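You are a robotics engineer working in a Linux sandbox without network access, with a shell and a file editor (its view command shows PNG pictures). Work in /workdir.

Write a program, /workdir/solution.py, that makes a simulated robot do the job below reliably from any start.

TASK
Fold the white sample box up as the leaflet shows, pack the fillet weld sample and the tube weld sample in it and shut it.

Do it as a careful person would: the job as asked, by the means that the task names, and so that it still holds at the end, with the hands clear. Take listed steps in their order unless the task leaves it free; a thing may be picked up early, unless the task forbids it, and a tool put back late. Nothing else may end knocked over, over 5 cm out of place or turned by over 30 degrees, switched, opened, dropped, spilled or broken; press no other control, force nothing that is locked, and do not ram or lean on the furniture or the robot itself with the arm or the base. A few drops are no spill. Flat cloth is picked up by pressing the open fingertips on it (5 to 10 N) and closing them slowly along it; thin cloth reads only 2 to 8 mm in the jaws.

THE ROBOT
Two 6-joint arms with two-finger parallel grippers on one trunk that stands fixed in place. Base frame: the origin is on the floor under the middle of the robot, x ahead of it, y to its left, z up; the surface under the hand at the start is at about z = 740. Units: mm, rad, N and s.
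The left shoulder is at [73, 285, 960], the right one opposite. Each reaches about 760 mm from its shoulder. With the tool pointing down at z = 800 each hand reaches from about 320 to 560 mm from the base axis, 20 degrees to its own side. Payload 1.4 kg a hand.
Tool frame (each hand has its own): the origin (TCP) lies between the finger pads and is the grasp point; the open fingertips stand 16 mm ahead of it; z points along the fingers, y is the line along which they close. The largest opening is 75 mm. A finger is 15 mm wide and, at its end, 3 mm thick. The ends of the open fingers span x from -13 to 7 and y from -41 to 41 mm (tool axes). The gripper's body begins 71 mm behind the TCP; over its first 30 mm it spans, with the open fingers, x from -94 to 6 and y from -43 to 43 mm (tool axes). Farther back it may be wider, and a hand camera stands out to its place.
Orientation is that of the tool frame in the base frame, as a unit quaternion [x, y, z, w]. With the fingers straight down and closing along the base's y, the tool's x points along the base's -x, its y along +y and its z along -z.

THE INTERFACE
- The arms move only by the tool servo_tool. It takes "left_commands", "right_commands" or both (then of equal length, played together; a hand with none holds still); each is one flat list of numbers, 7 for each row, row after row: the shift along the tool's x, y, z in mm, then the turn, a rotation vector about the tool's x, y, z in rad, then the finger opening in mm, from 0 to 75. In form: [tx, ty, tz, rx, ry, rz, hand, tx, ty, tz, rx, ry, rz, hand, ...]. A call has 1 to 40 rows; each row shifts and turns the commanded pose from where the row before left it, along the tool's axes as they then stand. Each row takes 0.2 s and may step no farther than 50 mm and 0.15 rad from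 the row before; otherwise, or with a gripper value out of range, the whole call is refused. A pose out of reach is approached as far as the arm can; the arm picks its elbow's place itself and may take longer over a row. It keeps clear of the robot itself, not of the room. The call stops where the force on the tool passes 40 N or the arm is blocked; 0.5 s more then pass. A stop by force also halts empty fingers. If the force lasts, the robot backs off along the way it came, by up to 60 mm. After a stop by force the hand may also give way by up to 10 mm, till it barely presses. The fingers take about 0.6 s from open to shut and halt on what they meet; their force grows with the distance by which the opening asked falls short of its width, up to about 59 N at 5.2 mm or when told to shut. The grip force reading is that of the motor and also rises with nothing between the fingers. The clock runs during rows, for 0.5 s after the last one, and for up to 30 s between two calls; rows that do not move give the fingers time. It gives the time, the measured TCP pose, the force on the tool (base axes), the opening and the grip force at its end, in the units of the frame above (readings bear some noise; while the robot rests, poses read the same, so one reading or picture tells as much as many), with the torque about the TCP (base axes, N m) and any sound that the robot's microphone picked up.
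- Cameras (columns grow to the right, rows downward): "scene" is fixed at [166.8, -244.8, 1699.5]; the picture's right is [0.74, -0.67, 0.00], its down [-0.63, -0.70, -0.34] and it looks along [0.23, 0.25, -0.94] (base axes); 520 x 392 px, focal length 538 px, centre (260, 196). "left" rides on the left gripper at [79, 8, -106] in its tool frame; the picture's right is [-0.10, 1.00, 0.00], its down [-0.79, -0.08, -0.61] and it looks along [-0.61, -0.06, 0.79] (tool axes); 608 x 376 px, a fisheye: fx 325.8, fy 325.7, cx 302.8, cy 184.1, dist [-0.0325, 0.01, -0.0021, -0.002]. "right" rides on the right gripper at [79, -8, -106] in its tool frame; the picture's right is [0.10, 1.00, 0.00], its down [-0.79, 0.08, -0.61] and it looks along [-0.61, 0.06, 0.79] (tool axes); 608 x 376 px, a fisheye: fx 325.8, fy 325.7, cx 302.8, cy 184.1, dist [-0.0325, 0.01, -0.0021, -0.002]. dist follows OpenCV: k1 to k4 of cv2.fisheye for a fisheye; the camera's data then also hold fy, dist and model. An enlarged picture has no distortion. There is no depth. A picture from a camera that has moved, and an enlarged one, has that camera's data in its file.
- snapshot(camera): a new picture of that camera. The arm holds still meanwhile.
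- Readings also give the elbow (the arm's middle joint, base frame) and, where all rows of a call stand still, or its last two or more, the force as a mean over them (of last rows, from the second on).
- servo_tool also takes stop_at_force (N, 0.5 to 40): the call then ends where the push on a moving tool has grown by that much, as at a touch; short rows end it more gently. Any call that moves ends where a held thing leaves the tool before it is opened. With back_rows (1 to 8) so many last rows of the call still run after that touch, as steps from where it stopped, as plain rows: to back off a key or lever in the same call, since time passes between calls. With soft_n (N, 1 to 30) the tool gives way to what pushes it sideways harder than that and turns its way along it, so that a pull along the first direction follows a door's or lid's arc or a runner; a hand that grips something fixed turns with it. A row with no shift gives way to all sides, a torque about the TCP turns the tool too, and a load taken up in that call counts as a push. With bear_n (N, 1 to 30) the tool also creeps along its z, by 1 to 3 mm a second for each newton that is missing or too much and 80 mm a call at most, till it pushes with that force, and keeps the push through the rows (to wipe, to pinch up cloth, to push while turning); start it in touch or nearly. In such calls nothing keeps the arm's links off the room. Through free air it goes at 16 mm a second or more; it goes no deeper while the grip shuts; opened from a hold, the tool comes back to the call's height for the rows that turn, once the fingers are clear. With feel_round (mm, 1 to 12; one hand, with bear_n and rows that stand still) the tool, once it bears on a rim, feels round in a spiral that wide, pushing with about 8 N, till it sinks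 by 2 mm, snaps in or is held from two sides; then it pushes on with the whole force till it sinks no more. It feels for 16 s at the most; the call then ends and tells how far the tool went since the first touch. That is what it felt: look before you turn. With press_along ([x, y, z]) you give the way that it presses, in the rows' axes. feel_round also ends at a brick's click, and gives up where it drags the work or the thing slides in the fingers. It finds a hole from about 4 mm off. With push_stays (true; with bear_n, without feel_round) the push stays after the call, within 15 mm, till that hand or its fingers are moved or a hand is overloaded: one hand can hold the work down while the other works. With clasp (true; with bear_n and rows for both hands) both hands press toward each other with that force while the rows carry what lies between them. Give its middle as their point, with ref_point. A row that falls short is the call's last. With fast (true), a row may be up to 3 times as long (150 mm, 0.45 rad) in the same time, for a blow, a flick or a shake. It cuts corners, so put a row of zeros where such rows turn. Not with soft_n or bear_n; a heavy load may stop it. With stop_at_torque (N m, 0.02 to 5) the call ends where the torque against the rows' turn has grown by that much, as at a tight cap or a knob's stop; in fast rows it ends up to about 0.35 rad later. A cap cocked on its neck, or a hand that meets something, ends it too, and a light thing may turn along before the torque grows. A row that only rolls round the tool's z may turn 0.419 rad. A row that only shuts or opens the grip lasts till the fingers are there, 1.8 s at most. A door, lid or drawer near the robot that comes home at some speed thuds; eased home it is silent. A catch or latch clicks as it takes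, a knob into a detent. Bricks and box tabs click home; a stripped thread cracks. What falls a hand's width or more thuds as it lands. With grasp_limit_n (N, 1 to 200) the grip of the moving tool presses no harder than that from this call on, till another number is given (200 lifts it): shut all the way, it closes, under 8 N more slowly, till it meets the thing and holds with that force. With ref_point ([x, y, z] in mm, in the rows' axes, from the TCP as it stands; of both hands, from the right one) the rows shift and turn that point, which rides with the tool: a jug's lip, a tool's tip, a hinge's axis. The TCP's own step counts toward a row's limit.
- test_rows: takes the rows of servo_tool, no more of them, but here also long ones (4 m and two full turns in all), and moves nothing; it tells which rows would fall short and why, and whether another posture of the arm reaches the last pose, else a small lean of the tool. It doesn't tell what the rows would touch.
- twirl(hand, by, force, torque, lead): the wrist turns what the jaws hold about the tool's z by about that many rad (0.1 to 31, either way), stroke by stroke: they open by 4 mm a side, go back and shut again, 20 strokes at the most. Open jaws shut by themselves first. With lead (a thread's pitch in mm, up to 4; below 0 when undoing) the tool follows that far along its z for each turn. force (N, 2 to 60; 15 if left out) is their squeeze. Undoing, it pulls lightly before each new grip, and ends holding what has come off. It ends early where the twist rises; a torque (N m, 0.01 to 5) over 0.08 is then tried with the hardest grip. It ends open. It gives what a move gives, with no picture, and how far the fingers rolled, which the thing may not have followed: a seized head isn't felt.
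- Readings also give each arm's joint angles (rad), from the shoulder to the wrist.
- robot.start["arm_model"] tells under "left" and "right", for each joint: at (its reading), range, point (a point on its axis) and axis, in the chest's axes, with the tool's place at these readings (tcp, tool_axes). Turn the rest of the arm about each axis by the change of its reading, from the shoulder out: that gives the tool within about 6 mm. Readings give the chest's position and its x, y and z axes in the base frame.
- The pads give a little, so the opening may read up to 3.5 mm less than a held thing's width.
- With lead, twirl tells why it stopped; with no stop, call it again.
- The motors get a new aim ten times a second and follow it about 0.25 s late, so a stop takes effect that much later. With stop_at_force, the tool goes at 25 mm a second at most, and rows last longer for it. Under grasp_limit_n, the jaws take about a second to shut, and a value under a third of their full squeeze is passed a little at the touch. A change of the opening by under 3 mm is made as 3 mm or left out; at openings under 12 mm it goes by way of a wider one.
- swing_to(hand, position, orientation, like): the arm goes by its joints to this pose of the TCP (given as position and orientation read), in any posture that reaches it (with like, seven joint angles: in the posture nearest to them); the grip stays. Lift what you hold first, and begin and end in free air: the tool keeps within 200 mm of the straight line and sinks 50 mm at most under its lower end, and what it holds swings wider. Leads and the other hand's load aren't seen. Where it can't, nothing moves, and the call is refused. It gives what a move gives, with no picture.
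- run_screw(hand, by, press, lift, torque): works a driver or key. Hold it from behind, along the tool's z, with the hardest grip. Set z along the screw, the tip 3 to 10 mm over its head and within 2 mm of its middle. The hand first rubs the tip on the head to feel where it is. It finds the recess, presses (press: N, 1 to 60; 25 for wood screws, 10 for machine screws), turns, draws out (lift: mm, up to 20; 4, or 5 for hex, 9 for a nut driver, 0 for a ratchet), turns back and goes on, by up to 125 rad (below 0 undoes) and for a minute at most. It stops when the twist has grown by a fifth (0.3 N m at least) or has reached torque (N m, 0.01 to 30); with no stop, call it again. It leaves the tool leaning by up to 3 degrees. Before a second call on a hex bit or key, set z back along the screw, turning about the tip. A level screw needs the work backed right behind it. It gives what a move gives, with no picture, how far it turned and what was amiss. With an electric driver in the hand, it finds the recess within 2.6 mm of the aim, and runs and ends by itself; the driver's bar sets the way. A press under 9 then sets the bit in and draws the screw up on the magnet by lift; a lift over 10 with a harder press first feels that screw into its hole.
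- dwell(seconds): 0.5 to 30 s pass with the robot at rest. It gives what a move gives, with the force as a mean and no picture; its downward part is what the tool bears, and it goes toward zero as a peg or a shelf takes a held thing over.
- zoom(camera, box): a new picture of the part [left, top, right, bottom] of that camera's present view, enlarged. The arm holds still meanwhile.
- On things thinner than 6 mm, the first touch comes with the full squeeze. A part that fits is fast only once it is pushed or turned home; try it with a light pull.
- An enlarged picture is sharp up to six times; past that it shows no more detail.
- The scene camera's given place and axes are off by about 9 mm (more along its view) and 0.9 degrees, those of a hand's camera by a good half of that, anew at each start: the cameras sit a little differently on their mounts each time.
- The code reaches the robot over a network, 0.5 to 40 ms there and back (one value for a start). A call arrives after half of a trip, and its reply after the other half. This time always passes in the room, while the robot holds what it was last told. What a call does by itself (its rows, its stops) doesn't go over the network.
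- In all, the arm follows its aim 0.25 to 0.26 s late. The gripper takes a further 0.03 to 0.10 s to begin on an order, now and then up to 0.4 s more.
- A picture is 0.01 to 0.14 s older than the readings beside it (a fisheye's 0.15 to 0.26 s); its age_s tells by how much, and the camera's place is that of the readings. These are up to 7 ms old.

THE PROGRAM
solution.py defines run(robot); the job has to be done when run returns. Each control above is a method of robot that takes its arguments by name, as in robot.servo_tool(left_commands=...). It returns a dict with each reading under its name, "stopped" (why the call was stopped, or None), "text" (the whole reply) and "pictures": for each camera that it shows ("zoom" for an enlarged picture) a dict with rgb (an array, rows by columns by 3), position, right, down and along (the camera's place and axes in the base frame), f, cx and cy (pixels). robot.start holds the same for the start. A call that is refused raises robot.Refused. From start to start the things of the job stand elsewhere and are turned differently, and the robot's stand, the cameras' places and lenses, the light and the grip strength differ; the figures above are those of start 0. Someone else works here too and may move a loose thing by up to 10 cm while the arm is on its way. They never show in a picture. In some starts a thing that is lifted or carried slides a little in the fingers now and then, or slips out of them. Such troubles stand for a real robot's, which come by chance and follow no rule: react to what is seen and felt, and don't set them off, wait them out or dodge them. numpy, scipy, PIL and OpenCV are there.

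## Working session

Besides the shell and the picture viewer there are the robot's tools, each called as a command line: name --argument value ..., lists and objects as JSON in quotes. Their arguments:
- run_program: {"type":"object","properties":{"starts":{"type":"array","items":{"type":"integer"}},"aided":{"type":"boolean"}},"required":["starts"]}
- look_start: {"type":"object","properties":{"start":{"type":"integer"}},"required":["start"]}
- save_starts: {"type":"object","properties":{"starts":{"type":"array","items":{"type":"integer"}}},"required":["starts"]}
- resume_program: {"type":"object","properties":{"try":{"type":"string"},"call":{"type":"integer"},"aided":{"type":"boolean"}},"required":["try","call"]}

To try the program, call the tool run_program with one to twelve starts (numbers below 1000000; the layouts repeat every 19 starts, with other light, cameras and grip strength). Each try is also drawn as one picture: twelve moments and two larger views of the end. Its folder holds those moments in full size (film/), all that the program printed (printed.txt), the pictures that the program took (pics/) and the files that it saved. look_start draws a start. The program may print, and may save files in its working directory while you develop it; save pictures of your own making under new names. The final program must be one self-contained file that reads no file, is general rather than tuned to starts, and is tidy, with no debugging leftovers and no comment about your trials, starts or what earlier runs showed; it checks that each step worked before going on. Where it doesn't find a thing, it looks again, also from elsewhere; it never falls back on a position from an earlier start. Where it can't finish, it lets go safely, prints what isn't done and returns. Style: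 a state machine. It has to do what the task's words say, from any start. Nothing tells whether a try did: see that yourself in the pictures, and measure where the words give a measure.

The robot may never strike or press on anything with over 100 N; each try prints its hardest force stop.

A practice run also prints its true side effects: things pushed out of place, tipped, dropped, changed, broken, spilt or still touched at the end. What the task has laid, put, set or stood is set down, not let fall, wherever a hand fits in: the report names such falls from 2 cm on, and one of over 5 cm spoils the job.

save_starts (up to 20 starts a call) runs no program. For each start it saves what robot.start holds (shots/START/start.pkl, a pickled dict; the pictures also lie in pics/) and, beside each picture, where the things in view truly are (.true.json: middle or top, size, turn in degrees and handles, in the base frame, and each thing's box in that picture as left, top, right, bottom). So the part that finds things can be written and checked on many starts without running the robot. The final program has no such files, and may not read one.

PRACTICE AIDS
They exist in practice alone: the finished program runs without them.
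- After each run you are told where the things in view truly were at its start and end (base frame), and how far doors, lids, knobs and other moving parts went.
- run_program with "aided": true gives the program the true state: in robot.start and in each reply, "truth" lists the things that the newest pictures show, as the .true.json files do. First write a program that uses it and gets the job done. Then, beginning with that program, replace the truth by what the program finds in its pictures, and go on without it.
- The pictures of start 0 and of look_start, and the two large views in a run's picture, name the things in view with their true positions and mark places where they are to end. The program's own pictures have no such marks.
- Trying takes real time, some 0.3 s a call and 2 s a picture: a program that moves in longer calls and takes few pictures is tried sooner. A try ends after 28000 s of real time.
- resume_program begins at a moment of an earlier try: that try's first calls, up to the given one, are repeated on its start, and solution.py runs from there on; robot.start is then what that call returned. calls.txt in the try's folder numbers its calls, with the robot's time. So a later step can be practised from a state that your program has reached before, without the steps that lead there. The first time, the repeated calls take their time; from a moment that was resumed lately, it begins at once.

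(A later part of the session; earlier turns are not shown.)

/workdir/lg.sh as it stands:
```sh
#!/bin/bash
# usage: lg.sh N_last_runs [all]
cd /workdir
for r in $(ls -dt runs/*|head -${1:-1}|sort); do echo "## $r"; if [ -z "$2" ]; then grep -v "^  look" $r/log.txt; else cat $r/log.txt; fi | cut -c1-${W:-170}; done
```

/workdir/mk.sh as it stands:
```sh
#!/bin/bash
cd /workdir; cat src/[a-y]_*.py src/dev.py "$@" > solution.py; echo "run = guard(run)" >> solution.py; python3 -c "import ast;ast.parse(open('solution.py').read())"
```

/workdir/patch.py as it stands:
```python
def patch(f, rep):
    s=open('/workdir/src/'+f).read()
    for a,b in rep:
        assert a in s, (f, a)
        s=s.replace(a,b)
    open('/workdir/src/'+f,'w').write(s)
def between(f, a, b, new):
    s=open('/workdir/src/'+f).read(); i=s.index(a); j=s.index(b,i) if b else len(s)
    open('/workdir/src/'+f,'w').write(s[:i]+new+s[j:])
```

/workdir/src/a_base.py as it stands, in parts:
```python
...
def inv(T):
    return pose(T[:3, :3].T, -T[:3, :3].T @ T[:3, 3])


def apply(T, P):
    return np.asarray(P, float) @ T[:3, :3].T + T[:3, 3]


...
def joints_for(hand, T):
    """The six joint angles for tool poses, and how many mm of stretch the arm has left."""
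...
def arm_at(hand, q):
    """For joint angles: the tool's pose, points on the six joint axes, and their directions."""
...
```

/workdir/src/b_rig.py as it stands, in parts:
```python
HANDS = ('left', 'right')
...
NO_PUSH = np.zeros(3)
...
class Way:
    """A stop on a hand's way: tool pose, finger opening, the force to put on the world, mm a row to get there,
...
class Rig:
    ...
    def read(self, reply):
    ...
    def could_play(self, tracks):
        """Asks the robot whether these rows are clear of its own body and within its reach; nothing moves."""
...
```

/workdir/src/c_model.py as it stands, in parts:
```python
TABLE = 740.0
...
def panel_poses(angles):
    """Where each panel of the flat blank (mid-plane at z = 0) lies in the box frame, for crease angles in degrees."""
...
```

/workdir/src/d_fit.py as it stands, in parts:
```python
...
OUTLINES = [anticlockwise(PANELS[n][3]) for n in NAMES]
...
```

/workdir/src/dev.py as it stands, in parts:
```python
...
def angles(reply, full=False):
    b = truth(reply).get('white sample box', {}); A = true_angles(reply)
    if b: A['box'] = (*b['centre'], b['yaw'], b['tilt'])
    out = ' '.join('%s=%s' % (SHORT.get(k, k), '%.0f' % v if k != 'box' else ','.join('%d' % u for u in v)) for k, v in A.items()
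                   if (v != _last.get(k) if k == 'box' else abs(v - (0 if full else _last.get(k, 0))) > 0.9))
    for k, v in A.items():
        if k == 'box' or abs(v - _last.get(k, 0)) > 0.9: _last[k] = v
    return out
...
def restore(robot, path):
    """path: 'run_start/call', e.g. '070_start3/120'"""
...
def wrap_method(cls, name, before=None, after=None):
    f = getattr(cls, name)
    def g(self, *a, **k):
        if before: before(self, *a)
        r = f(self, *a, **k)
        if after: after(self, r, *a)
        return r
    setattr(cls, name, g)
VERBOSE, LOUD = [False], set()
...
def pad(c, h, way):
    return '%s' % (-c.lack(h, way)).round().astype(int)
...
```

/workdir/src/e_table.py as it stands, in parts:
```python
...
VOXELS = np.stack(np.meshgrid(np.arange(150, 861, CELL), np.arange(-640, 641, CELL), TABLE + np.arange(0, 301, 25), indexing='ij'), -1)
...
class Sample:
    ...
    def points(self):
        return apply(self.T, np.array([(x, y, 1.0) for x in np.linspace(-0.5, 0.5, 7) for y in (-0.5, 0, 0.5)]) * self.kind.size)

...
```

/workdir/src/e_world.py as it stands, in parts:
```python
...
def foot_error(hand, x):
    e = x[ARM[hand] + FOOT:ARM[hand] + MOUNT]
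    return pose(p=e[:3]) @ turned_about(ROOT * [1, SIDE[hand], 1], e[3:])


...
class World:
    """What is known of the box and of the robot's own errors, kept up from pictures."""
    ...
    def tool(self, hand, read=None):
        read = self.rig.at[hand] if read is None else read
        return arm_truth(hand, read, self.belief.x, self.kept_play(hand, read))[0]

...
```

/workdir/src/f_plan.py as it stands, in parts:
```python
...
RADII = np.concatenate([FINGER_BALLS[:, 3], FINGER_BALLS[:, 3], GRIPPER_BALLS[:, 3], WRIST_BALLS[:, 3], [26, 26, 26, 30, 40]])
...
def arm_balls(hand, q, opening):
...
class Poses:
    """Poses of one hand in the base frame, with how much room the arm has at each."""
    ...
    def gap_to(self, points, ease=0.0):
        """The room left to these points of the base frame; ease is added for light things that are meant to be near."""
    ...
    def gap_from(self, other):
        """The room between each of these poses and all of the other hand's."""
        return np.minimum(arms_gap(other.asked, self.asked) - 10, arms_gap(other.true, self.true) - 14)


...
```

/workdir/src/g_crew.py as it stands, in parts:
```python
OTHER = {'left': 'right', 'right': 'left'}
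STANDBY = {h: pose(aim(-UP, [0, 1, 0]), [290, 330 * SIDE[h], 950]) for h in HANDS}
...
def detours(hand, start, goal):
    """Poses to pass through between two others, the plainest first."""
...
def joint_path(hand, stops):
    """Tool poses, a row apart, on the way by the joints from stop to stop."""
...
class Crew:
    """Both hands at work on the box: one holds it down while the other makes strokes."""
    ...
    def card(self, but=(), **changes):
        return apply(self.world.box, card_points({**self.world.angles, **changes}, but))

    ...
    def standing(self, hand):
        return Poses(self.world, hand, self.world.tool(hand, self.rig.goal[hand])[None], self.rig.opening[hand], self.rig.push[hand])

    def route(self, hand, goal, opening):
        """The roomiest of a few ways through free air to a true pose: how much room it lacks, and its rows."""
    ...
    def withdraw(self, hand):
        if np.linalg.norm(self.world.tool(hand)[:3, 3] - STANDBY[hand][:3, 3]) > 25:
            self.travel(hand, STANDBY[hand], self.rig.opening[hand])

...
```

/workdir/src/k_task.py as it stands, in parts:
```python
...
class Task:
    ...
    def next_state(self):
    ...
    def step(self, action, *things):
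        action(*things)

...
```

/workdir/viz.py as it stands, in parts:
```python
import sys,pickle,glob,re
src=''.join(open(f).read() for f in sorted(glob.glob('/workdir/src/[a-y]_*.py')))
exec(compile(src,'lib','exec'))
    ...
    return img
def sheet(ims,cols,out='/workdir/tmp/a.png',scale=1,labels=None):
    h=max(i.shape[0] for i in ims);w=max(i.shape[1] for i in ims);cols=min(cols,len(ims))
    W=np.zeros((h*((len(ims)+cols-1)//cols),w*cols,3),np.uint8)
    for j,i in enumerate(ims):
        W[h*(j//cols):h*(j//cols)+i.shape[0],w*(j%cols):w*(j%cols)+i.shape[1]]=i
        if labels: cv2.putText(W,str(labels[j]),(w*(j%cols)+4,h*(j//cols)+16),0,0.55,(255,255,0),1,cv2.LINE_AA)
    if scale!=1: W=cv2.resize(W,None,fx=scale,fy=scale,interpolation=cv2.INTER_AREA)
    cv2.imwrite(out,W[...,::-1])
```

```bash
cd /workdir && cat fake.py | head -40; cat src/e_table.py; head -12 runs/079_start0/log.txt | cut -c1-200; sed -n 28,36p runs/079_start0/calls.txt | cut -c1-200
```

```text
# offline stand-in: a robot that follows its commands exactly (no contact), for planning checks
exec(open('/workdir/viz.py').read())
import time
class Fake:
    Refused = RuntimeError
    def __init__(self, at=None):
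        self.at = {h: (STANDBY[h] if at is None else at[h]).copy() for h in HANDS}; self.w = {h: 75.0 for h in HANDS}; self.n = 0; self.rows = 0
        self.start = self.reply()
    def reply(self):
        r = dict(text='', stopped=None)
        for h in HANDS:
            r.update({h + '_position': self.at[h][:3, 3], h + '_orientation': Rotation.from_matrix(self.at[h][:3, :3]).as_quat(), h + '_force': [0] * 3, h + '_torque': [0] * 3,
                      h + '_width': self.w[h], h + '_gripper_force': 0, h + '_joint angles': np.insert(joints_for(h, self.at[h])[0], 2, 0)})
        return r
    def test_rows(self, **k): return dict(text='')
    def servo_tool(self, **k):
        self.n += 1; self.rows += max(len(k.get(h + '_commands', [])) for h in HANDS) // 7
        for h in HANDS: self.at[h] = self.rig.goal[h].copy(); self.w[h] = self.rig.opening[h]
        return self.reply()
World.look = lambda *a, **k: None
def offline(x=None, y=None, yaw=None, ck=None):
    if ck:
        run, name = ck.split('/'); d = pickle.load(open(glob.glob('/workdir/runs/%s*/ck_%s.pkl' % (run, name))[0], 'rb'))
        f = Fake(d['rig']['at']); rig = Rig(f); rig.__dict__.update(d['rig']); w = World(rig); b = d['w'].pop('belief'); w.__dict__.update(d['w']); w.belief.__dict__.update(b); c = Crew(w)
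        if d['hold']: c.hold = Hold(None, None, -23.0 * UP, 0.0); c.hold.__dict__.update(d['hold'])
    else:
        f = Fake(); rig = Rig(f); w = World(rig); c = Crew(w); w.belief.x[:3] = x, y, math.radians(yaw)
    f.rig = rig
    return c, w, rig
def desc(s, h=None):
    if s is None: return 'NONE'
    T = s.ways[2].T
    return '%s z%s x%s' % (s.hand[0], (T[:3, 2] * 10).round().astype(int), (T[:3, 0] * 10).round().astype(int)) + (' hold %s z%s x%s' % (apply(h.T, TIP)[:2].round(), (h.T[:3, 2] * 10).round().astype(int), (h.T[:3, 0] * 10).round().astype(int)) if h else '')


CELL = 10.0
VOXELS = np.stack(np.meshgrid(np.arange(150, 861, CELL), np.arange(-640, 641, CELL), TABLE + np.arange(0, 301, 25), indexing='ij'), -1)


def on_table(x, y, degrees, height=0.0):
    return pose(about(UP, degrees), (x, y, height))


class Kind:
    """A kind of weld sample: its size, the height of the face that shows, how thick it is where it is gripped, and how far over the table."""

    def __init__(self, name, size, face, thickness, clearance, blots=()):
        self.name, self.size, self.thickness, self.clearance, self.blots = name, np.array(size, float), thickness, clearance, blots
        self.faces = [CUBE * self.size * [0.5, 0.5, 0] + face * UP]
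        self.flanks = [CUBE * [*self.size[:2] / 2, face / 2] + face / 2 * UP]


KINDS = [Kind('fillet weld sample', (80, 40, 18), 3.0, 3.0, 6.0, [CUBE * (40, 3, 7.5) + 10.5 * UP]),
         Kind('tube weld sample', (90, 20, 20), 20.0, 20.0, 4.0)]


class Sample:
    """A weld sample that was seen, with its pose and how well its shape fitted."""

    def __init__(self, kind, T, score=0.0):
        self.kind, self.T, self.score = kind, T, score

    def moved(self, T):
        return Sample(self.kind, T @ self.T)

    def points(self):
        return apply(self.T, np.array([(x, y, 1.0) for x in np.linspace(-0.5, 0.5, 7) for y in (-0.5, 0, 0.5)]) * self.kind.size)

    def distance(self, other):
        return np.linalg.norm(self.T[:2, 3] - other.T[:2, 3])


def steel_evidence(view, card):
    """Above zero where a picture is as blue as the samples' upper faces, which are bluer than card."""
    on_card = (cv2.dilate(card, np.ones((7, 7))) > 0) & (view.usable > 0)
    card_tone = np.percentile(view.pale[on_card], 65) if on_card.any() else 0.0
    return np.clip((view.pale - np.where(on_card, max(card_tone, 0.4) + 0.1, 0.24)) / 0.08, -1, 1)


def spot_samples(view, C, card, steel):
    """The samples that show in a view."""
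    found = []
    _, _, stats, centres = cv2.connectedComponentsWithStats((steel * view.usable > 0).astype(np.uint8))
    for area, centre in zip(stats[1:, 4], centres[1:]):
        ray = C[:3, :3] @ view.cam.rays(centre)
        distance = (TABLE + 10 - C[2, 3]) / min(ray[2], -0.01)
        if ray[2] > -0.35 or not 450 < area * distance ** 2 / view.cam.f.prod() / -ray[2] < 5000:
            continue
        for kind in KINDS:
            best = (0, *(C[:2, 3] + distance * ray[:2]), 0.0)
            for reach, turns, cell in ((26, np.arange(0, 180, 12), 2.0), (6, np.arange(-9, 10, 1.5), 1.0)):
                best = best_places(view, C, steel, kind.faces, np.array(best[1:3]), reach, best[3] + np.radians(turns), cell, 7,
                                   kind.flanks, kind.blots)[0]
            found.append(Sample(kind, pose(p=CARD * sample(card, centre) * UP) @ box_pose(best[1:]), best[0]))
    samples = []
    for new in sorted(found, key=lambda new: -new.score):
        if new.score > 0.6 and all(new.distance(old) > 32 for old in samples):
            samples.append(new)
    return samples


class Table:
    """The table's top and what stands on it: room through which a camera has seen wood is free."""

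    def __init__(self):
        self.free = np.zeros(VOXELS.shape[:3], bool)
        self.top = np.zeros(VOXELS.shape[:2], np.uint8)
        self.blocked = self.free.copy()
        self.obstacles = np.zeros((0, 3))

    def carve(self, view, C, known, samples):
        """Takes in a view, in which known marks the box."""
        Q = apply(inv(C), VOXELS)
        clear = (view.wood | (cv2.dilate(known, np.ones((9, 9))) > 0)) * view.usable
        self.free |= (Q[..., 2] > 40) & (sample(cv2.erode(clear, np.ones((3, 3))), view.cam.pixels(Q)) > 0.99)
        for thing in samples:
            self.free[np.linalg.norm(VOXELS[..., :2] - thing.T[:2, 3], axis=-1) < 62] = True
        ground = cv2.morphologyEx(self.free[..., 0].astype(np.uint8), cv2.MORPH_OPEN, np.ones((3, 3)))
        if ground.any():
            cv2.fillConvexPoly(self.top, cv2.convexHull(cv2.findNonZero(ground)), 1)
        footing = cv2.morphologyEx(cv2.erode(self.top, np.ones((5, 5))) * ~self.free[..., 0], cv2.MORPH_OPEN, np.ones((3, 3)))
        self.blocked = np.logical_and.accumulate(~self.free, -1) & (footing[..., None] > 0)
        skin = self.blocked & ~ndimage.binary_erosion(self.blocked, np.ones((5, 5, 1)))
        self.obstacles = VOXELS[::2, ::2][skin[::2, ::2]] + 12 * UP

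    def room(self, points, things):
        """How far points are from anything that stands on the table or from these things, and how far inside its edges."""
        def cells(P):
            return tuple(np.moveaxis(np.clip(np.round((P[..., :2] - VOXELS[0, 0, 0, :2]) / CELL).astype(int), 0, np.array(self.top.shape) - 1), -1, 0))

        taken = self.blocked[..., 0].copy()
        taken[cells(things)] = True
        return (CELL * ndimage.distance_transform_edt(mask)[cells(points)] for mask in (~taken, self.top))
STATE 0 t0 cpu0 survey
  look 5 s 0.98/155 err [1 9 0] 
  look   spot  tub/tub [ 0 12] 0 fil/fil [ 3 12] -1 | loose 2
  look 8 l 0.93/152 err [-3  6  0] 
  look   spot  tub/tub [-7 17] -2 | loose 2
  look 11 l 0.94/180 err [-3  4  0] 
  look   spot  tub/tub [-5 13] -1 fil/fil [0 5] -6 | loose 2
  look 14 l 0.98/49 err [-3  3  0] 
  look   spot  tub/tub [-5 13] -1 | loose 2
  look 17 l 0.84/255 err [-5  1  0] 
  look 18 s 0.98/82 err [-5  1  0] 
  look   spot  tub/tub [-5  4] 0 fil/fil [-2  4] -1 | loose 2
28 26.7 s servo_tool
29 26.7 s snapshot
30 27.3 s test_rows
31 30.4 s servo_tool
32 30.5 s snapshot
33 30.6 s snapshot
34 33.3 s test_rows
35 36.3 s servo_tool
36 36.3 s snapshot
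```

View /workdir/runs/079_start6/film.png

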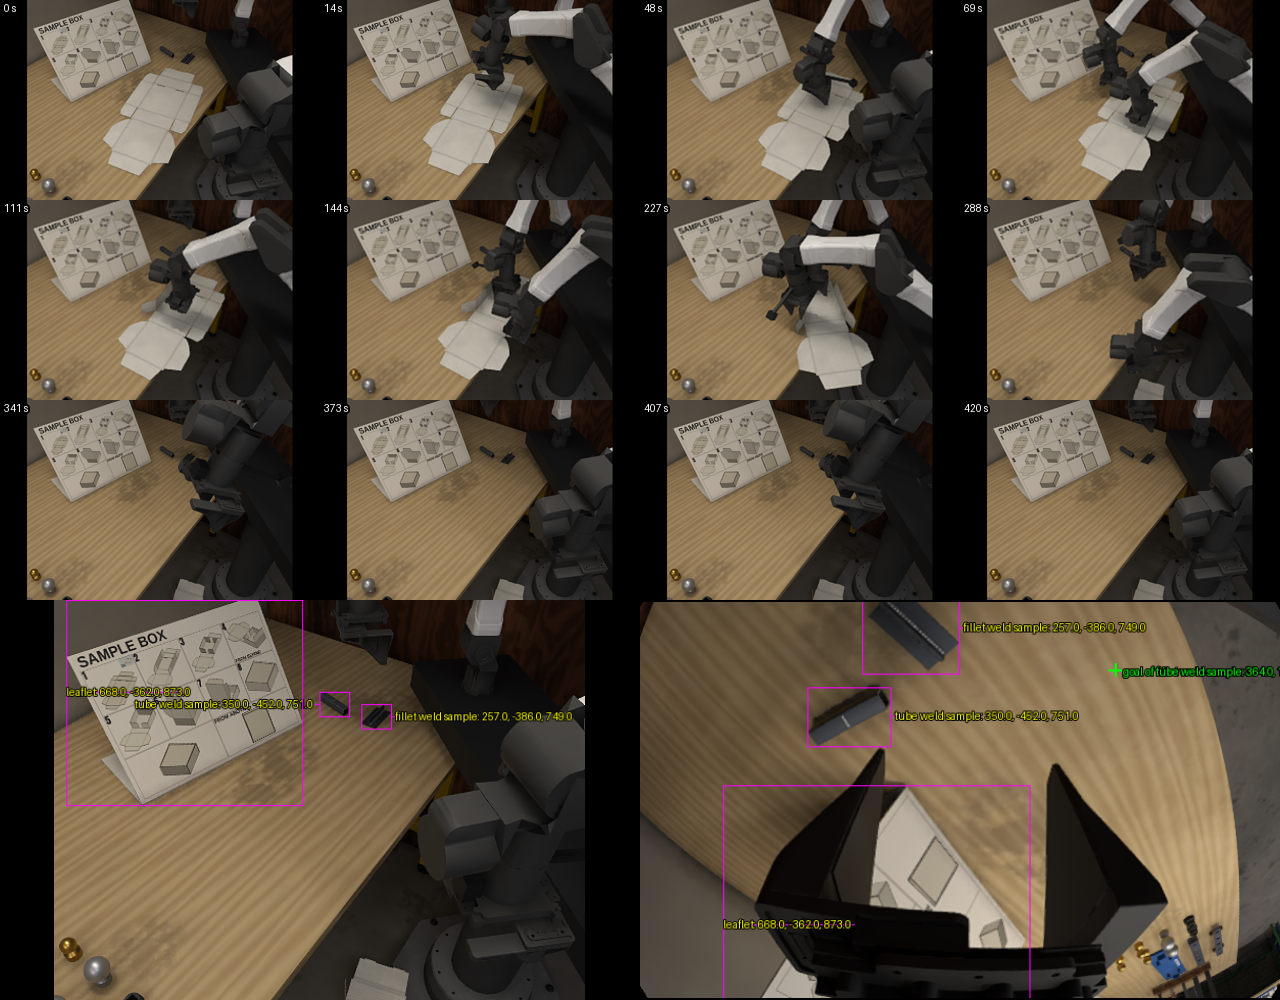

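```bash
cd /workdir && cat viz.py | head -20; grep -n "STATE 148" -A8 runs/079_start6/log.txt | cut -c1-160; cat > off.py <<'E'
# offline: restore a checkpoint on a robot that follows its commands exactly
import glob, os, sys
os.makedirs('/workdir/tmp/off', exist_ok=True); os.chdir('/workdir/tmp/off')
for f in sorted(glob.glob('/workdir/src/[a-y]_*.py')) + ['/workdir/src/dev.py']: exec(compile(open(f).read(), f, 'exec'))
import time
def log(*a): print(*a)
class Fake:
    Refused = RuntimeError
    start = {}
    def reply(self):
        r = dict(text='', stopped=None); rig = self.rig
        for h in HANDS:
            T = rig.goal[h]
            r.update({h + '_position': T[:3, 3], h + '_orientation': Rotation.from_matrix(T[:3, :3]).as_quat(), h + '_force': [0] * 3, h + '_torque': [0] * 3,
                      h + '_width': rig.opening[h], h + '_gripper_force': 0, h + '_joint angles': np.insert(joints_for(h, T)[0], 2, 0)})
        return r
    def test_rows(self, **k): return dict(text='')
    def servo_tool(self, **k): return self.reply()
def offline(ck):
    f = Fake(); task, c, w, rig = restore(f, ck); f.rig = rig
    World.look = lambda w, n: True
    return task, c, w, rig
def table_map(w, extra=(), out='/workdir/tmp/a.png', s=0.6):
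    im = np.zeros((int(900 * s), int(1300 * s), 3), np.uint8)
    def px(P): P = np.asarray(P); return np.stack([(650 - P[..., 1]) * s, (900 - P[..., 0]) * s], -1).astype(int)
    for P in VOXELS[..., 0, :][w.table.top > 0]: cv2.circle(im, tuple(px(P).tolist()), 3, (60, 110, 150), -1)
    for P in w.table.obstacles: cv2.circle(im, tuple(px(P).tolist()), 2, (0, 0, int(80 + (P[2] - 740) / 2)), -1)
    for T, o in zip(panel_poses(w.angles).values(), OUTLINES): cv2.polylines(im, [px(apply(w.box @ T, np.pad(o, ((0, 0), (0, 1)))))], True, (255, 255, 255))
    for t in w.loose:
        for P in t.points(): cv2.circle(im, tuple(px(P).tolist()), 1, (255, 200, 0), -1)
    for h in HANDS:
        for P, r in zip(arm_balls(h, joints_for(h, w.tool(h))[0], w.rig.width[h]), RADII): cv2.circle(im, tuple(px(P).tolist()), int(r * s), (0, 200, 0), 1)
    for P in extra: cv2.circle(im, tuple(px(P).tolist()), 2, (255, 0, 255), -1)
    if out: cv2.imwrite(out, im)
    return im
E
cat > t41.py <<'E'
exec(open('/workdir/off.py').read())
ims=[]
for ck in ('079_start0/87','079_start3/545','079_start4/262','079_start6/148'):
    task,c,w,rig=offline(ck)
    ims.append(table_map(w,out=None,s=0.5))
    for h in HANDS:
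        p=c.standing(h); print(ck,h,w.tool(h)[:3,3],'room',p.room,'card',p.gap_to(c.card()),'clutter',p.gap_to(w.clutter),'other',p.gap_from(c.standing(OTHER[h]))+6,'low',p.true[:,:,2].min()-TABLE, 'route', c.route(h,STANDBY[h],0)[0])
cv2.imwrite('/workdir/tmp/a.png',np.vstack([np.hstack(ims[:2]),np.hstack(ims[2:])]))
E
python3 t41.py
```

```text
import sys,pickle,glob,re
src=''.join(open(f).read() for f in sorted(glob.glob('/workdir/src/[a-y]_*.py')))
exec(compile(src,'lib','exec'))
np.set_printoptions(precision=1,suppress=True,linewidth=200)
TN={'side+':'right side','side-':'left side','back ear+':'right back ear','back ear-':'left back ear','front ear+':'right front ear','front ear-':'left front ear','front':'front wall','top':'wall top','inner':'inner wall','back':'back wall','lid':'lid','wing+':'right lid wing','wing-':'left lid wing','flap':'lid flap'}
def tstate(th):
    b=th['white sample box']
    return pose(rot([0,0,math.radians(b['yaw'])]),[*b['centre'][:2],740]),{k:th[v]['now'] for k,v in TN.items() if v in th}
def draw(cam,CB,ang,img=None,col=(0,255,0),s=1):
    """CB: box -> camera"""
    if img is None: img=cv2.resize(cam.rgb,None,fx=s,fy=s,interpolation=cv2.INTER_CUBIC)
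    for n,T in panel_poses(ang).items():
        o=np.array(PANELS[n][3]);M=CB@T
        z=1.5*np.sign(inv(M)[2,3])
        pts=np.concatenate([np.linspace(o[i],o[(i+1)%len(o)],12) for i in range(len(o))])
        P=apply(M,np.c_[pts,np.full(len(pts),z)])
        uv=(cam.pixels(P)+.5)*s-.5
        if (P[:,2]>-20).all(): cv2.polylines(img,[np.round(uv*16).astype(np.int32)],True,col,1,cv2.LINE_AA,4)
    return img
def sheet(ims,cols,out='/workdir/tmp/a.png',scale=1,labels=None):
54:STATE 148 t257 cpu49 turn_ear back ear-
55-  look 156 l 0.77/207 err [ 6 10  2] 
56-   !! call 158 servo_tool None :: heard: thud
57-  look 161 r FAIL err [  16 -185 -151] 
58-  look 164 r FAIL err [  16 -185 -151] 
59-  look 167 r FAIL err [  16 -185 -151] 
60-  look 170 r FAIL err [  16 -185 -151] 
61-  look 176 l FAIL err [  15 -185 -151] 
62-  look 179 l FAIL err [  15 -185 -151] 
079_start0/87 left [288.9 329.2 949.9] room [40.2] card [145.] clutter [126.] other [288.5] low 205.9994270478703 route 0.0
079_start0/87 right [278.1 -44.2 862.9] room [44.9] card [89.1] clutter [102.2] other [288.5] low 116.6180932205034 route inf
079_start3/545 left [290.8 328.7 948.3] room [38.1] card [141.8] clutter [340.] other [523.6] low 206.00388299889266 route 0.0
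079_start3/545 right [ 284.2 -330.2  945.5] room [45.6] card [133.9] clutter [354.3] other [523.6] low 205.99996226849225 route 0.0
079_start4/262 left [291.3 328.2 950.5] room [39.8] card [131.1] clutter [82.] other [523.6] low 206.00511339922548 route 0.0
079_start4/262 right [ 288.5 -330.3  950.5] room [33.] card [296.5] clutter [195.2] other [523.6] low 205.98006542042208 route 0.0
079_start6/148 left [453.3  61.6 837.3] room [53.3] card [30.6] clutter [176.8] other [108.] low 93.08167676331902 route 0.0
079_start6/148 right [ 342.8 -124.4  759.5] room [42.9] card [17.1] clutter [91.8] other [108.] low 15.751053430124216 route 0.0
```

View /workdir/tmp/a.png

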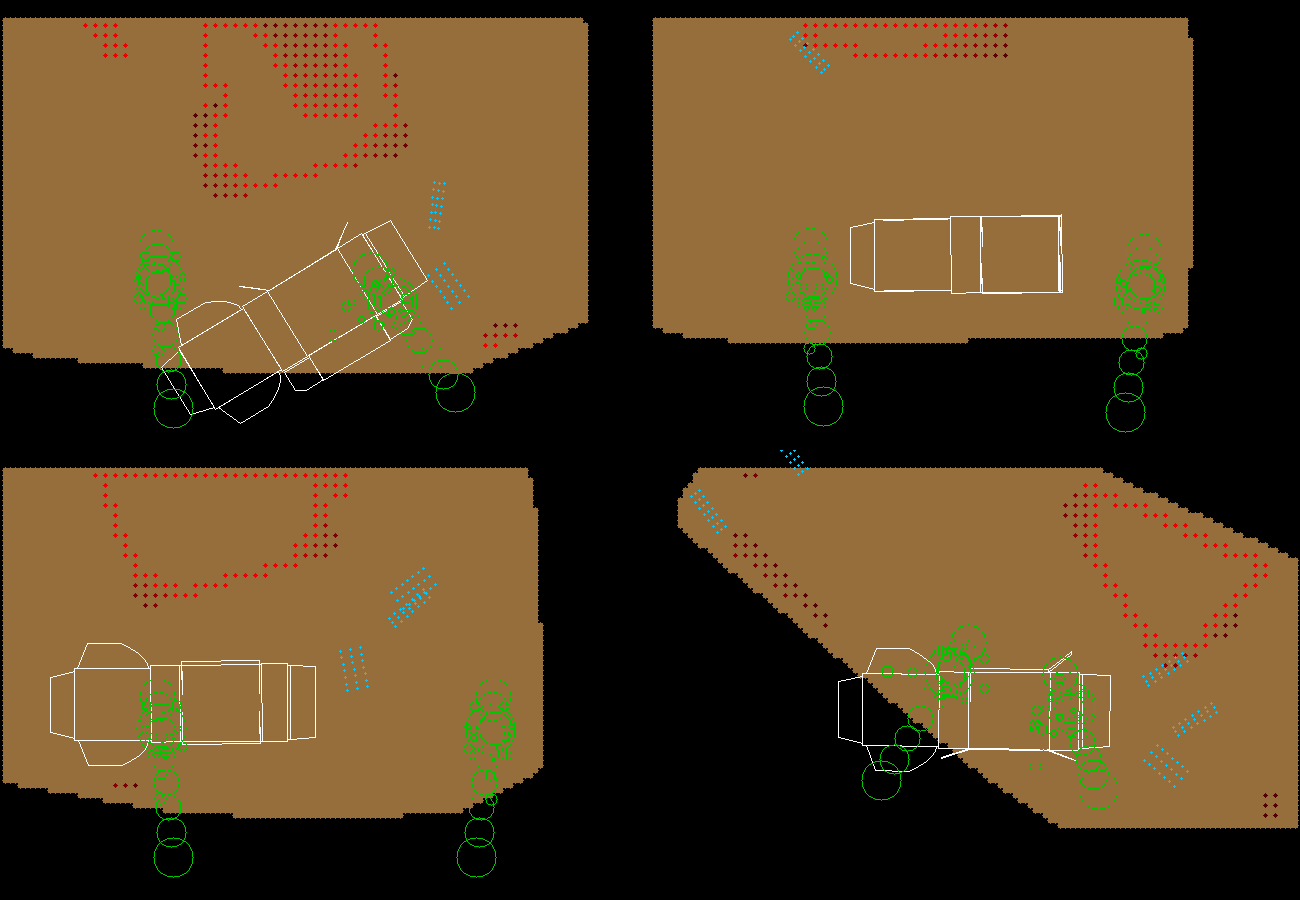

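```bash
cd /workdir && cat > t41.py <<'E'
exec(open('/workdir/off.py').read())
def why(self, hand, goal, opening, n=8):
    start, other = self.world.tool(hand, self.rig.goal[hand]), self.standing(OTHER[hand]); card=self.card()
    print('start',start[:3,3],np.degrees(joints_for(hand,start)[0]),'\ngoal',goal[:3,3],np.degrees(joints_for(hand,goal)[0]), 'z',goal[:3,2])
    for via in itertools.islice(detours(hand, start, goal),n):
        stops, stretch = joints_for(hand, np.array([start] + via + [goal]))
        poses = Poses(self.world, hand, joint_path(hand, stops), max(opening, self.rig.opening[hand]), NO_PUSH)
        R=np.array([poses.room, poses.gap_to(card), poses.gap_to(self.world.clutter), poses.gap_from(other) + 6, poses.true[:, :, 2].min(1) - TABLE])
        print('  ',len(via),'stretch',stretch[1:].min().round(),R.min(1).round(),R.argmin(1),R.shape[1])
_t=Crew.travel
def t(self,hand,goal,opening):
    try: _t(self,hand,goal,opening)
    except Trouble: why(self,hand,goal,opening); raise
Crew.travel=t
for ck in ('079_start0/87','079_start3/545','079_start4/257'):
    task,c,w,rig=offline(ck); print(ck)
    try:
        if '0/87' in ck: c.withdraw('right')
        else: task.step(*task.next_state())
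    except Trouble as e: print(e)
E
python3 t41.py 2>&1 | cut -c1-170
```

```text
079_start0/87
start [278.7 -45.8 860. ] [ 34.5  11.1 126.4  32.1  75.1  94.4] 
goal [ 290. -330.  950.] [ -6.2   1.2 110.2  68.6  90.   -6.2] z [-0. -0. -1.]
   0 stretch 172.0 [ 38.  89.  -7. 312. 122.] [9 0 9 0 0] 10
   2 stretch 172.0 [ 38.  89.  -7. 287. 127.] [10  1 10  0  0] 12
   2 stretch 172.0 [ 38.  87.  -7. 285. 139.] [12  0 12  1  0] 14
   2 stretch 137.0 [ 16.  84.  -7. 280. 143.] [14  0 16  1  0] 17
   3 stretch 172.0 [ 38.  89.  -7. 287. 127.] [10  1 10  0  0] 13
   3 stretch 172.0 [ 38.  87.  -7. 285. 139.] [12  0 12  1  0] 15
   3 stretch 137.0 [ 16.  84.  -7. 280. 143.] [16  0 14  1  0] 19
   1 stretch 164.0 [ 38.  71. -10. 300. 122.] [16  1 15  0  0] 17
no free way for the right hand
079_start3/545
STATE 545 t0 cpu1 fold flap
start [ 290. -330.  950.] [ -6.2   1.2 110.2  68.6  90.   -6.2] 
goal [391.2  82.5 829.7] [42.4 78.7 13.8 83.7 72.4 12.5] z [-0.2  0.3 -1. ]
   0 stretch -4.0 [ 13.  35. 189. 177.  83.] [14 12 13 14 14] 15
   2 stretch -4.0 [ 13.  37. 189. 177.  83.] [16 16 16 16 16] 17
   2 stretch -4.0 [ 13.  37. 189. 177.  83.] [17 17 17 17 17] 18
   2 stretch -4.0 [  7.  37. 189. 176.  83.] [13 19 19 17 19] 20
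   3 stretch -4.0 [ 13.  37. 189. 177.  83.] [17 17 17 17 17] 18
   3 stretch -4.0 [ 13.  37. 189. 177.  83.] [18 18 18 18 18] 19
   3 stretch -4.0 [  7.  37. 189. 176.  83.] [15 21 21 19 21] 22
   1 stretch -4.0 [ 13.  37. 180. 177.  83.] [15 15 14 15 15] 16
 TROUBLE 545 no free way for the right hand
no free way for the right hand
079_start4/257
STATE 257 t0 cpu2 roll_front
 SHUNT [350. 245. -15.]
  -> 
 job 273 r z[ 4  1 -9] x[ 9 -1  4] hold [ 0 35] z[  0  -3 -10] 
```

```bash
cd /workdir && sed -n '/STATE 262/,/STATE 351/p' runs/079_start4/log.txt | cut -c1-150; sed -n 283,330p runs/079_start4/calls.txt | tr '\n' ';' | sed 's/ s servo_tool//g'; echo; sed -n '/STATE 460/,/STATE 540/p' runs/079_start3/log.txt | cut -c1-250; sed -n '/STATE 35 /,/STATE 76/p' runs/079_start3/log.txt | cut -c1-150
```

```text
STATE 262 t454 cpu50 roll_front
 SHUNT [350. 245. -15.]
  look 265 l 0.87/258 err [1 4 0] 
  look 270 l 0.79/272 err [-1  6  2] 
  -> box=353,233,742,-15,0
  look 273 l 0.92/252 err [0 6 2] 
  look 278 r 0.89/132 err [1 6 2] 
 job 279 r z[ 4  1 -9] x[ 9 -1  4] hold [ 0 35] z[  0  -3 -10] 
   !! call 288 servo_tool stopped in row 3 (right hand): the held thing left the tool; the commanded pose is now the measured one :: stopped in row 3 
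   !! call 291 servo_tool stopped in row 2 (right hand): the held thing left the tool; the commanded pose is now the measured one :: stopped in row 2 
  look 330 r 0.68/112 err [3 6 1] S-? fe+? fe-? F? T? I? 
  look 333 r 0.72/148 err [3 6 1] fe+? fe-? T? I? 
  look 336 r 0.69/176 err [3 7 1] T+4 fe+? fe-? I? 
  look 339 r 0.76/215 err [2 8 1] T-41 I-70 fe+? fe-? 3s
  look 345 l 0.59/114 err [2 7 1] fe+-82 T-41 I-70 fe-? 
  look 348 l 0.80/149 err [1 8 1] fe+-83 fe--84 F? T? I? 
  look 351 l 0.62/173 err [-2 -4  0] fe+-82 fe--91 F? T? I? 
  = S+=88 S-=88 fe+=88 fe-=88 F=52 T=41 I=70 box=352,233,742,-14,0 | est S+=89 S-=88 fe+=6 fe-=-3 F=40 T=63 I=63
STATE 351 t630 cpu74 turn_ear front ear+
283 503.6;284 504.8;285 505.9;286 506.9;287 508.2;288 509.6;289 510.6;290 512.2;291 513.7;292 514.7;293 517.0;294 519.0;295 521.0;296 522.5;297 524.0;298 526.0;299 529.6;300 531.5;301 533.5;302 535.0;303 536.6;304 538.1;305 541.7;306 543.7;307 545.6;308 547.2;309 548.7;310 550.3;311 553.8;312 555.8;313 557.7;314 559.5;315 561.0;316 563.4;317 567.0;318 568.9;319 570.9;320 572.4;321 574.0;322 575.5;323 579.1;324 581.0;325 583.0;326 584.8;327 586.3;328 587.9;329 592.5;330 592.5 s snapshot;
STATE 460 t869 cpu135 fold wing-
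 SHUNT [ 400. -105.    0.]
  look 466 r 0.76/224 err [-9 -2 -1] T+5 I-4 
  look 471 r 0.78/235 err [-8 -1 -1] T+5 I-4 
  -> box=401,-92,741,1,0
  look 476 l 0.98/98 err [-9 -2 -1] T+5 I-4 
  look 481 r 0.96/111 err [-9 -1 -1] T+5 I-4 
 job 482 r z[  2   0 -10] x[ -2 -10   0] hold [ 40 280] z[ -2  -3 -10] 
   !! call 497 servo_tool stopped in row 2 (right hand): the arm was blocked (hand on something outside); the commanded pose is now the measured one :: stopped in row 2 (right hand): the arm was blocked (hand on something outside); the commanded pose
 TROUBLE 497 the right hand was stopped at its work: stopped in row 2 (right hand): the arm was blocked (hand on something outside); the commanded pose is now the measured one
  look 505 r 0.74/196 err [-5 -2 -1] T+5 I-4 w-? 
  look 508 r 0.91/243 err [-9  0  0] T+5 I-4 
  = w-=6 box=401,-92,741,1,0 | est w-=6
STATE 508 t972 cpu167 fold wing-
  look 513 l 0.98/99 err [-9 -1 -1] T+5 I-4 
  look 518 r 0.95/106 err [-8 -1 -1] T+5 I-4 
 job 519 r z[  2   0 -10] x[ -2 -10   0] hold [ 40 280] z[ -2  -3 -10] 
   under: w-=13 box=401,-92,742,1,0 | rise [-2  0  0] L=-1 w-=54 box=402,-92,742,1,0 | top [ 2  1 -1]  L=-0 w-=172
  look 540 r 0.94/122 err [-11   0  -1] T+5 I-4 
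  = w-=91 | est w-=91
STATE 540 t1016 cpu169 fold flap
STATE 35 t34 cpu5 fold_side side+
 DRAG [350.  175.   10.3]
  look 38 l 0.88/179 err [-7 -3 -1] 
  look 44 l 0.89/176 err [-9  2  0] 
  -> box=375,179,742,8,0
  look 49 r 0.85/178 err [-8  1  0] 
  look 54 l 0.61/129 err [-7  0  0] 
 job 55 l z[ -2   0 -10] x[ 2 10  0] hold [-35 -60] z[ 5 -3 -8] 
   !! call 57 servo_tool None :: the left upper arm leant on something, up to 6 N
   !! call 58 servo_tool None :: the left upper arm leant on something, up to 7 N
   !! call 59 servo_tool None :: the left upper arm leant on something, up to 4 N
   under: S+=9 box=375,179,741,8,0 | rise [3 1 3] S+=52 box=374,179,741,9,0 | top [17  1  0] presses 2 S+=144 be+=-19 fe+=-19
  look 73 l 0.85/171 err [-5  1 -1] be+? 
  look 76 l 0.72/194 err [-5  1 -1] 
  look   spot  fil/fil [-6 -4] 3 | loose 3
  = S+=81 be+=-6 fe+=-6 | est S+=81 be+=-6 fe+=-5
STATE 76 t102 cpu16 fold_side side+
```

```bash
cd /workdir && python3 - <<'E'
from patch import *
between('g_crew.py','''        start, other = self.world.tool(hand, self.rig.goal[hand]), self.standing(OTHER[hand])''','''        tight.sort(''','''        start, other = self.world.tool(hand, self.rig.goal[hand]), self.standing(OTHER[hand])
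        card, foot, tight, asked = self.card(), foot_error(hand, self.world.belief.x), [], 0
        for via in detours(hand, start, goal):
            stops, stretch = joints_for(hand, inv(foot) @ np.array([start] + via + [goal]))
            if stretch[1:].min() < 0:
                continue
            poses = Poses(self.world, hand, foot @ joint_path(hand, stops), max(opening, self.rig.opening[hand]), NO_PUSH)
            room = np.minimum.reduce([poses.room, poses.gap_to(card), poses.gap_to(self.world.clutter), poses.gap_from(other) + 6,
                                      poses.true[:, :, 2].min(1) - TABLE])
            lack = (np.minimum(min(room[0], room[-1]) - 1, 18) - room).max()
            rows = [Way(T, opening) for T in arm_at(hand, poses.q)[0]]
            leaving = np.logical_and.accumulate(room <= 0)
            if np.any(room <= leaving * max(room[0] - 3, -15)):
                continue
            if lack > 0 or leaving[0]:
                tight.append((max(lack, 0) - room[leaving].sum(), rows))
            elif (asked := asked + 1) < 10 and self.rig.could_play({hand: rows}):
                return 0.0, rows
''')
E
cat > exp21.py <<'E'


def run(robot):
    task, c, w, rig = restore(robot, '079_start4/262')
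    LOUD.add('roll_front')
    guide = Crew.guide
    n = [0]
    def snap(self, r, h, ways):
        if VERBOSE[0]:
            n[0] += 1
            if n[0] in (1, 6, 11, 12, 13, 15, 16, 18): rig.snap('left'); log('      sees', n[0], angles(rig.reply))
            if n[0] > 22: raise ValueError
    wrap_method(Crew, 'perform', None, snap)
    task.step(task.roll_front)
E
./mk.sh exp21.py
```

```text
(no output)
```

resume_program --try "runs/079_start4" --call 262 --aided true

```text
start 4: the program ran to its end; ended at 541 s after 50 calls; force stops 0; side effects: sample box is still touched; sample box front is still touched; sample box inner is still touched; sample box roll is still touched; picture: runs/080_start4/film.png
truly, at the start (base frame, mm): white sample box middle [310.0, 110.0, 741.0], turned -33.0 degrees; fillet weld sample middle [454.0, -66.0, 749.0], turned -171.0 degrees; white sample box inside top [311.0, 111.0, 743.0], turned -33.0 degrees; tube weld sample middle [575.0, -176.0, 751.0], turned -52.0 degrees; white sample box left side middle [221.0, 167.0, 741.0], turned to -0.0 degrees (shut 90.0, open 0.0); white sample box back wall middle [369.0, 203.0, 741.0], turned to -0.0 degrees (shut 90.0, open 0.0); white sample box right side middle [399.0, 53.0, 741.0], turned to -0.0 degrees (shut 90.0, open 0.0); white sample box left back ear middle [279.0, 258.0, 741.0], turned to 0.0 degrees (shut 90.0, open 0.0); white sample box front wall middle [250.0, 17.0, 741.0], turned to -0.0 degrees (shut 90.0, open 0.0); white sample box inner wall middle [215.0, -38.0, 741.0], turned to -0.0 degrees (shut 90.0, open 0.0); white sample box right back ear middle [457.0, 144.0, 741.0], turned to 0.0 degrees (shut 90.0, open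 0.0); white sample box wall top middle [233.0, -11.0, 741.0], turned to -0.0 degrees (shut 90.0, open 0.0); white sample box left front ear middle [163.0, 76.0, 741.0], turned to -0.0 degrees (shut 90.0, open 0.0); white sample box right front ear middle [341.0, -38.0, 741.0], turned to -0.0 degrees (shut 90.0, open 0.0); white sample box lid middle [426.0, 292.0, 741.0], turned to 0.0 degrees (shut 90.0, open 0.0); white sample box left lid wing middle [349.0, 346.0, 741.0], turned to 0.0 degrees (shut 90.0, open 0.0)
truly, at the end (base frame, mm): white sample box middle [351.0, 236.0, 741.0], turned -15.0 degrees; fillet weld sample middle [454.0, -66.0, 749.0], turned -171.0 degrees; white sample box inside top [352.0, 238.0, 743.0], turned -15.0 degrees; white sample box right front ear middle [378.0, 148.0, 771.0], turned to 89.6 degrees (shut 90.0, open 0.0); white sample box front wall middle [330.0, 157.0, 771.0], turned to 89.8 degrees (shut 90.0, open 0.0); white sample box inner wall middle [332.0, 164.0, 773.0], turned to 108.9 degrees (shut 90.0, open 0.0); white sample box wall top middle [331.0, 160.0, 801.0], turned to 69.6 degrees (shut 90.0, open 0.0); white sample box left back ear middle [325.0, 324.0, 771.0], turned to 90.6 degrees (shut 90.0, open 0.0); white sample box right back ear middle [418.0, 299.0, 771.0], turned to 90.4 degrees (shut 90.0, open 0.0); white sample box back wall middle [380.0, 343.0, 742.0], turned to 0.0 degrees (shut 90.0, open 0.0); white sample box left side middle [276.0, 256.0, 771.0], turned to 88.3 degrees (shut 90.0, open 0.0); white sample box right side middle [426.0, 216.0, 771.0], turned to 88.3 degrees (shut 90.0, open 0.0); white sample box left front ear middle [285.0, 172.0, 771.0], turned to 89.6 degrees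 (shut 90.0, open 0.0); white sample box lid middle [407.0, 445.0, 742.0], turned to -0.0 degrees (shut 90.0, open 0.0); white sample box left lid wing middle [316.0, 473.0, 742.0], turned to 0.1 degrees (shut 90.0, open 0.0); white sample box right lid wing middle [499.0, 424.0, 742.0], turned to 0.1 degrees (shut 90.0, open 0.0)
truly, parts that move: white sample box left side turns from 90 (shut) to 0 (open) degrees: -0 at the start, -0 to 150.2 on the way, 88.3 at the end; white sample box back wall turns from 90 (shut) to 0 (open) degrees: -0 at the start, -0.4 to -0 on the way, 0 at the end; white sample box right side turns from 90 (shut) to 0 (open) degrees: -0 at the start, -0 to 150.5 on the way, 88.3 at the end; white sample box left back ear turns from 90 (shut) to 0 (open) degrees: 0 at the start, -32.8 to 137.3 on the way, 90.6 at the end; white sample box front wall turns from 90 (shut) to 0 (open) degrees: -0 at the start, -0 to 91.5 on the way, 89.8 at the end; white sample box inner wall turns from 90 (shut) to 0 (open) degrees: -0 at the start, -0 to 123.1 on the way, 108.9 at the end; white sample box right back ear turns from 90 (shut) to 0 (open) degrees: 0 at the start, -35 to 139.3 on the way, 90.4 at the end; white sample box wall top turns from 90 (shut) to 0 (open) degrees: -0 at the start, -0.3 to 71.5 on the way, 69.6 at the end
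```

```bash
cd /workdir && W=130 ./lg.sh 1 | head -60; cat fing.py; ls runs/080*/pics | tail -12
```

```text
## runs/080_start4
STATE 262 t0 cpu0 roll_front
 SHUNT [350. 245. -15.]
  -> S+=81 S-=84 be+=90 be-=91 fe+=91 fe-=90 F=27 box=351,236,742,-15,0
 job 279 r z[ 4  1 -9] x[ 9 -1  4] hold [ 0 35] z[  0  -3 -10] 
   . r tip [ 47.9 -62.   66.5] w 66 miss [ 0 -2 -2] felt [ 0  1 -4] | fe+=98 fe-=103 F=91 T=46 I=39 box=351,236,741,-15,0
      sees 1 
   . r tip [ 48.6 -66.   50.1] w 66 miss [-1 -1  2] felt [ 0  0 -3] | fe+=94 fe-=96 T=33 I=75
   . r tip [ 47.7 -59.5  47.7] w 45 miss [ 0 -2 -3] felt [ 1  2 -4] | S+=83 fe+=90 fe-=90 F=89 T=37 I=80
   . r tip [ 48.  -61.3  46.2] w 38 miss [ 0 -3 -8] felt [ 0  2 -4] | fe+=93 fe-=94 F=91 T=35 I=87
   . r tip [ 47.6 -62.3  43.1] w 38 miss [ 0 -2 -5] felt [ 0  2 -7] | T=36 I=89
   . r tip [ 46.6 -62.9  39.6] w 38 miss [ 1 -2 -2] felt [ 0  1 -8] | S+=84 fe-=93 I=93
      sees 6 
   !! call 289 servo_tool stopped in row 4 (right hand): the held thing left the tool; the commanded pose is now the measured one 
   . r tip [ 46.6 -65.5  37.8] w 30 miss [ 1 -4 -5] felt [ 1  3 -5] | S+=85 fe+=91 fe-=91 I=104
   . r tip [ 47.4 -66.1  35.4] w 30 miss [ 1 -3 -2] felt [ 1  2 -6] | T=38 I=105
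   . r tip [ 47.4 -69.7  35.9] w 22 miss [ 1 -4 -5] felt [ 1  3 -5] | S+=86 S-=86 fe+=90 fe-=90 F=89 T=42 I=111
   . r tip [ 47.9 -70.2  34.9] w 22 miss [ 0 -3 -4] felt [ 1  3 -6] | 
   . r tip [ 47.1 -75.6  28. ] w 10 miss [ 1  0 -6] felt [ 2  2 -3] | S+=88 S-=88 F=90 T=55 I=123
      sees 11 
   . r tip [ 49.  -76.3  27.6] w 13 miss [-1 -1 -6] felt [ 2  0 -4] | T=54 I=119
      sees 12 
   . r tip [ 49.5 -77.4  26.8] w 13 miss [-1  0 -5] felt [ 3 -1 -5] | 
      sees 13 
   . r tip [ 49.4 -78.8  26.1] w 12 miss [-1  1 -5] felt [ 3 -1 -5] | T=56
   . r tip [ 49.6 -80.2  24.6] w 11 miss [-1  2 -3] felt [ 3 -1 -5] | box=351,236,742,-15,0
      sees 15 
   . r tip [ 49.4 -79.7  23.1] w 13 miss [-1  2 -2] felt [ 3 -2 -4] | F=89 T=72 I=103 box=351,236,741,-15,0
      sees 16 
   . r tip [ 43.8 -75.1  19.7] w 10 miss [3 0 2] felt [0 1 5] | T=70 I=109 box=351,236,742,-15,0
   . r tip [ 44.8 -75.2  20.5] w 13 miss [ 3 -2  1] felt [ 1 -1  2] | S+=88 S-=88 I=106 box=351,236,741,-15,0
      sees 18 
   . r tip [ 45.1 -76.3  19.4] w 13 miss [ 2 -1  2] felt [ 2 -2  0] | 
   . r tip [ 45.  -76.4  19.4] w 13 miss [ 2 -1  2] felt [ 2 -2  0] | 
   . r tip [ 44.7 -78.9  17.4] w 13 miss [3 1 4] felt [ 3 -2 -1] | 
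   . r tip [ 45.1 -78.5  17.8] w 13 miss [3 1 4] felt [ 3 -2 -1] | 
   . r tip [ 43.4 -74.7  19.9] w 11 miss [4 0 2] felt [0 0 5] | I=109
~~~~~~^^^^^^^^^^^^^^^^^
  File "solution.py", line 2580, in _step
    try: action(*things)
         ~~~~~~^^^^^^^^^
  File "solution.py", line 2367, in roll_front
    self.locked = roll(self.crew, roll_job(angles['front'], angles['top'] + angles['inner']))
                  ~~~~^^^^^^^^^^^^^^^^^^^^^^^^^^^^^^^^^^^^^^^^^^^^^^^^^^^^^^^^^^^^^^^^^^^^^^^
  File "solution.py", line 2220, in roll
    crew.perform(hand, rock[:2], rest=3)
    ~~~~~~~~~~~~^^^^^^^^^^^^^^^^^^^^^^^^
  File "solution.py", line 2561, in g
    if after: after(self, r, *a)
              ~~~~~^^^^^^^^^^^^^
  File "solution.py", line 2622, in snap
    if n[0] > 22: raise ValueError
                  ^^^^^^^^^^^^^^^^
ValueError

import glob, cv2, numpy as np, sys
R = sorted(glob.glob('/workdir/runs/*'))[-1]
n = int(sys.argv[2]) if len(sys.argv) > 2 else 9
fs = sorted(glob.glob(R + '/pics/*_%s.png' % sys.argv[1]))[-n:]
ims=[cv2.resize(cv2.imread(f)[110:290,190:430],None,fx=1.3,fy=1.3) for f in fs]
ims=[np.clip(i*(220/np.percentile(i,97)),0,255).astype(np.uint8) for i in ims]
while len(ims)%5: ims.append(0*ims[0])
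cv2.imwrite('/workdir/tmp/a.png',np.vstack([np.hstack(ims[i:i+5]) for i in range(0,len(ims),5)]))
339_left.json
339_left.png
341_left.json
341_left.png
343_left.json
343_left.png
346_left.json
346_left.png
348_left.json
348_left.png
351_left.json
351_left.png
```

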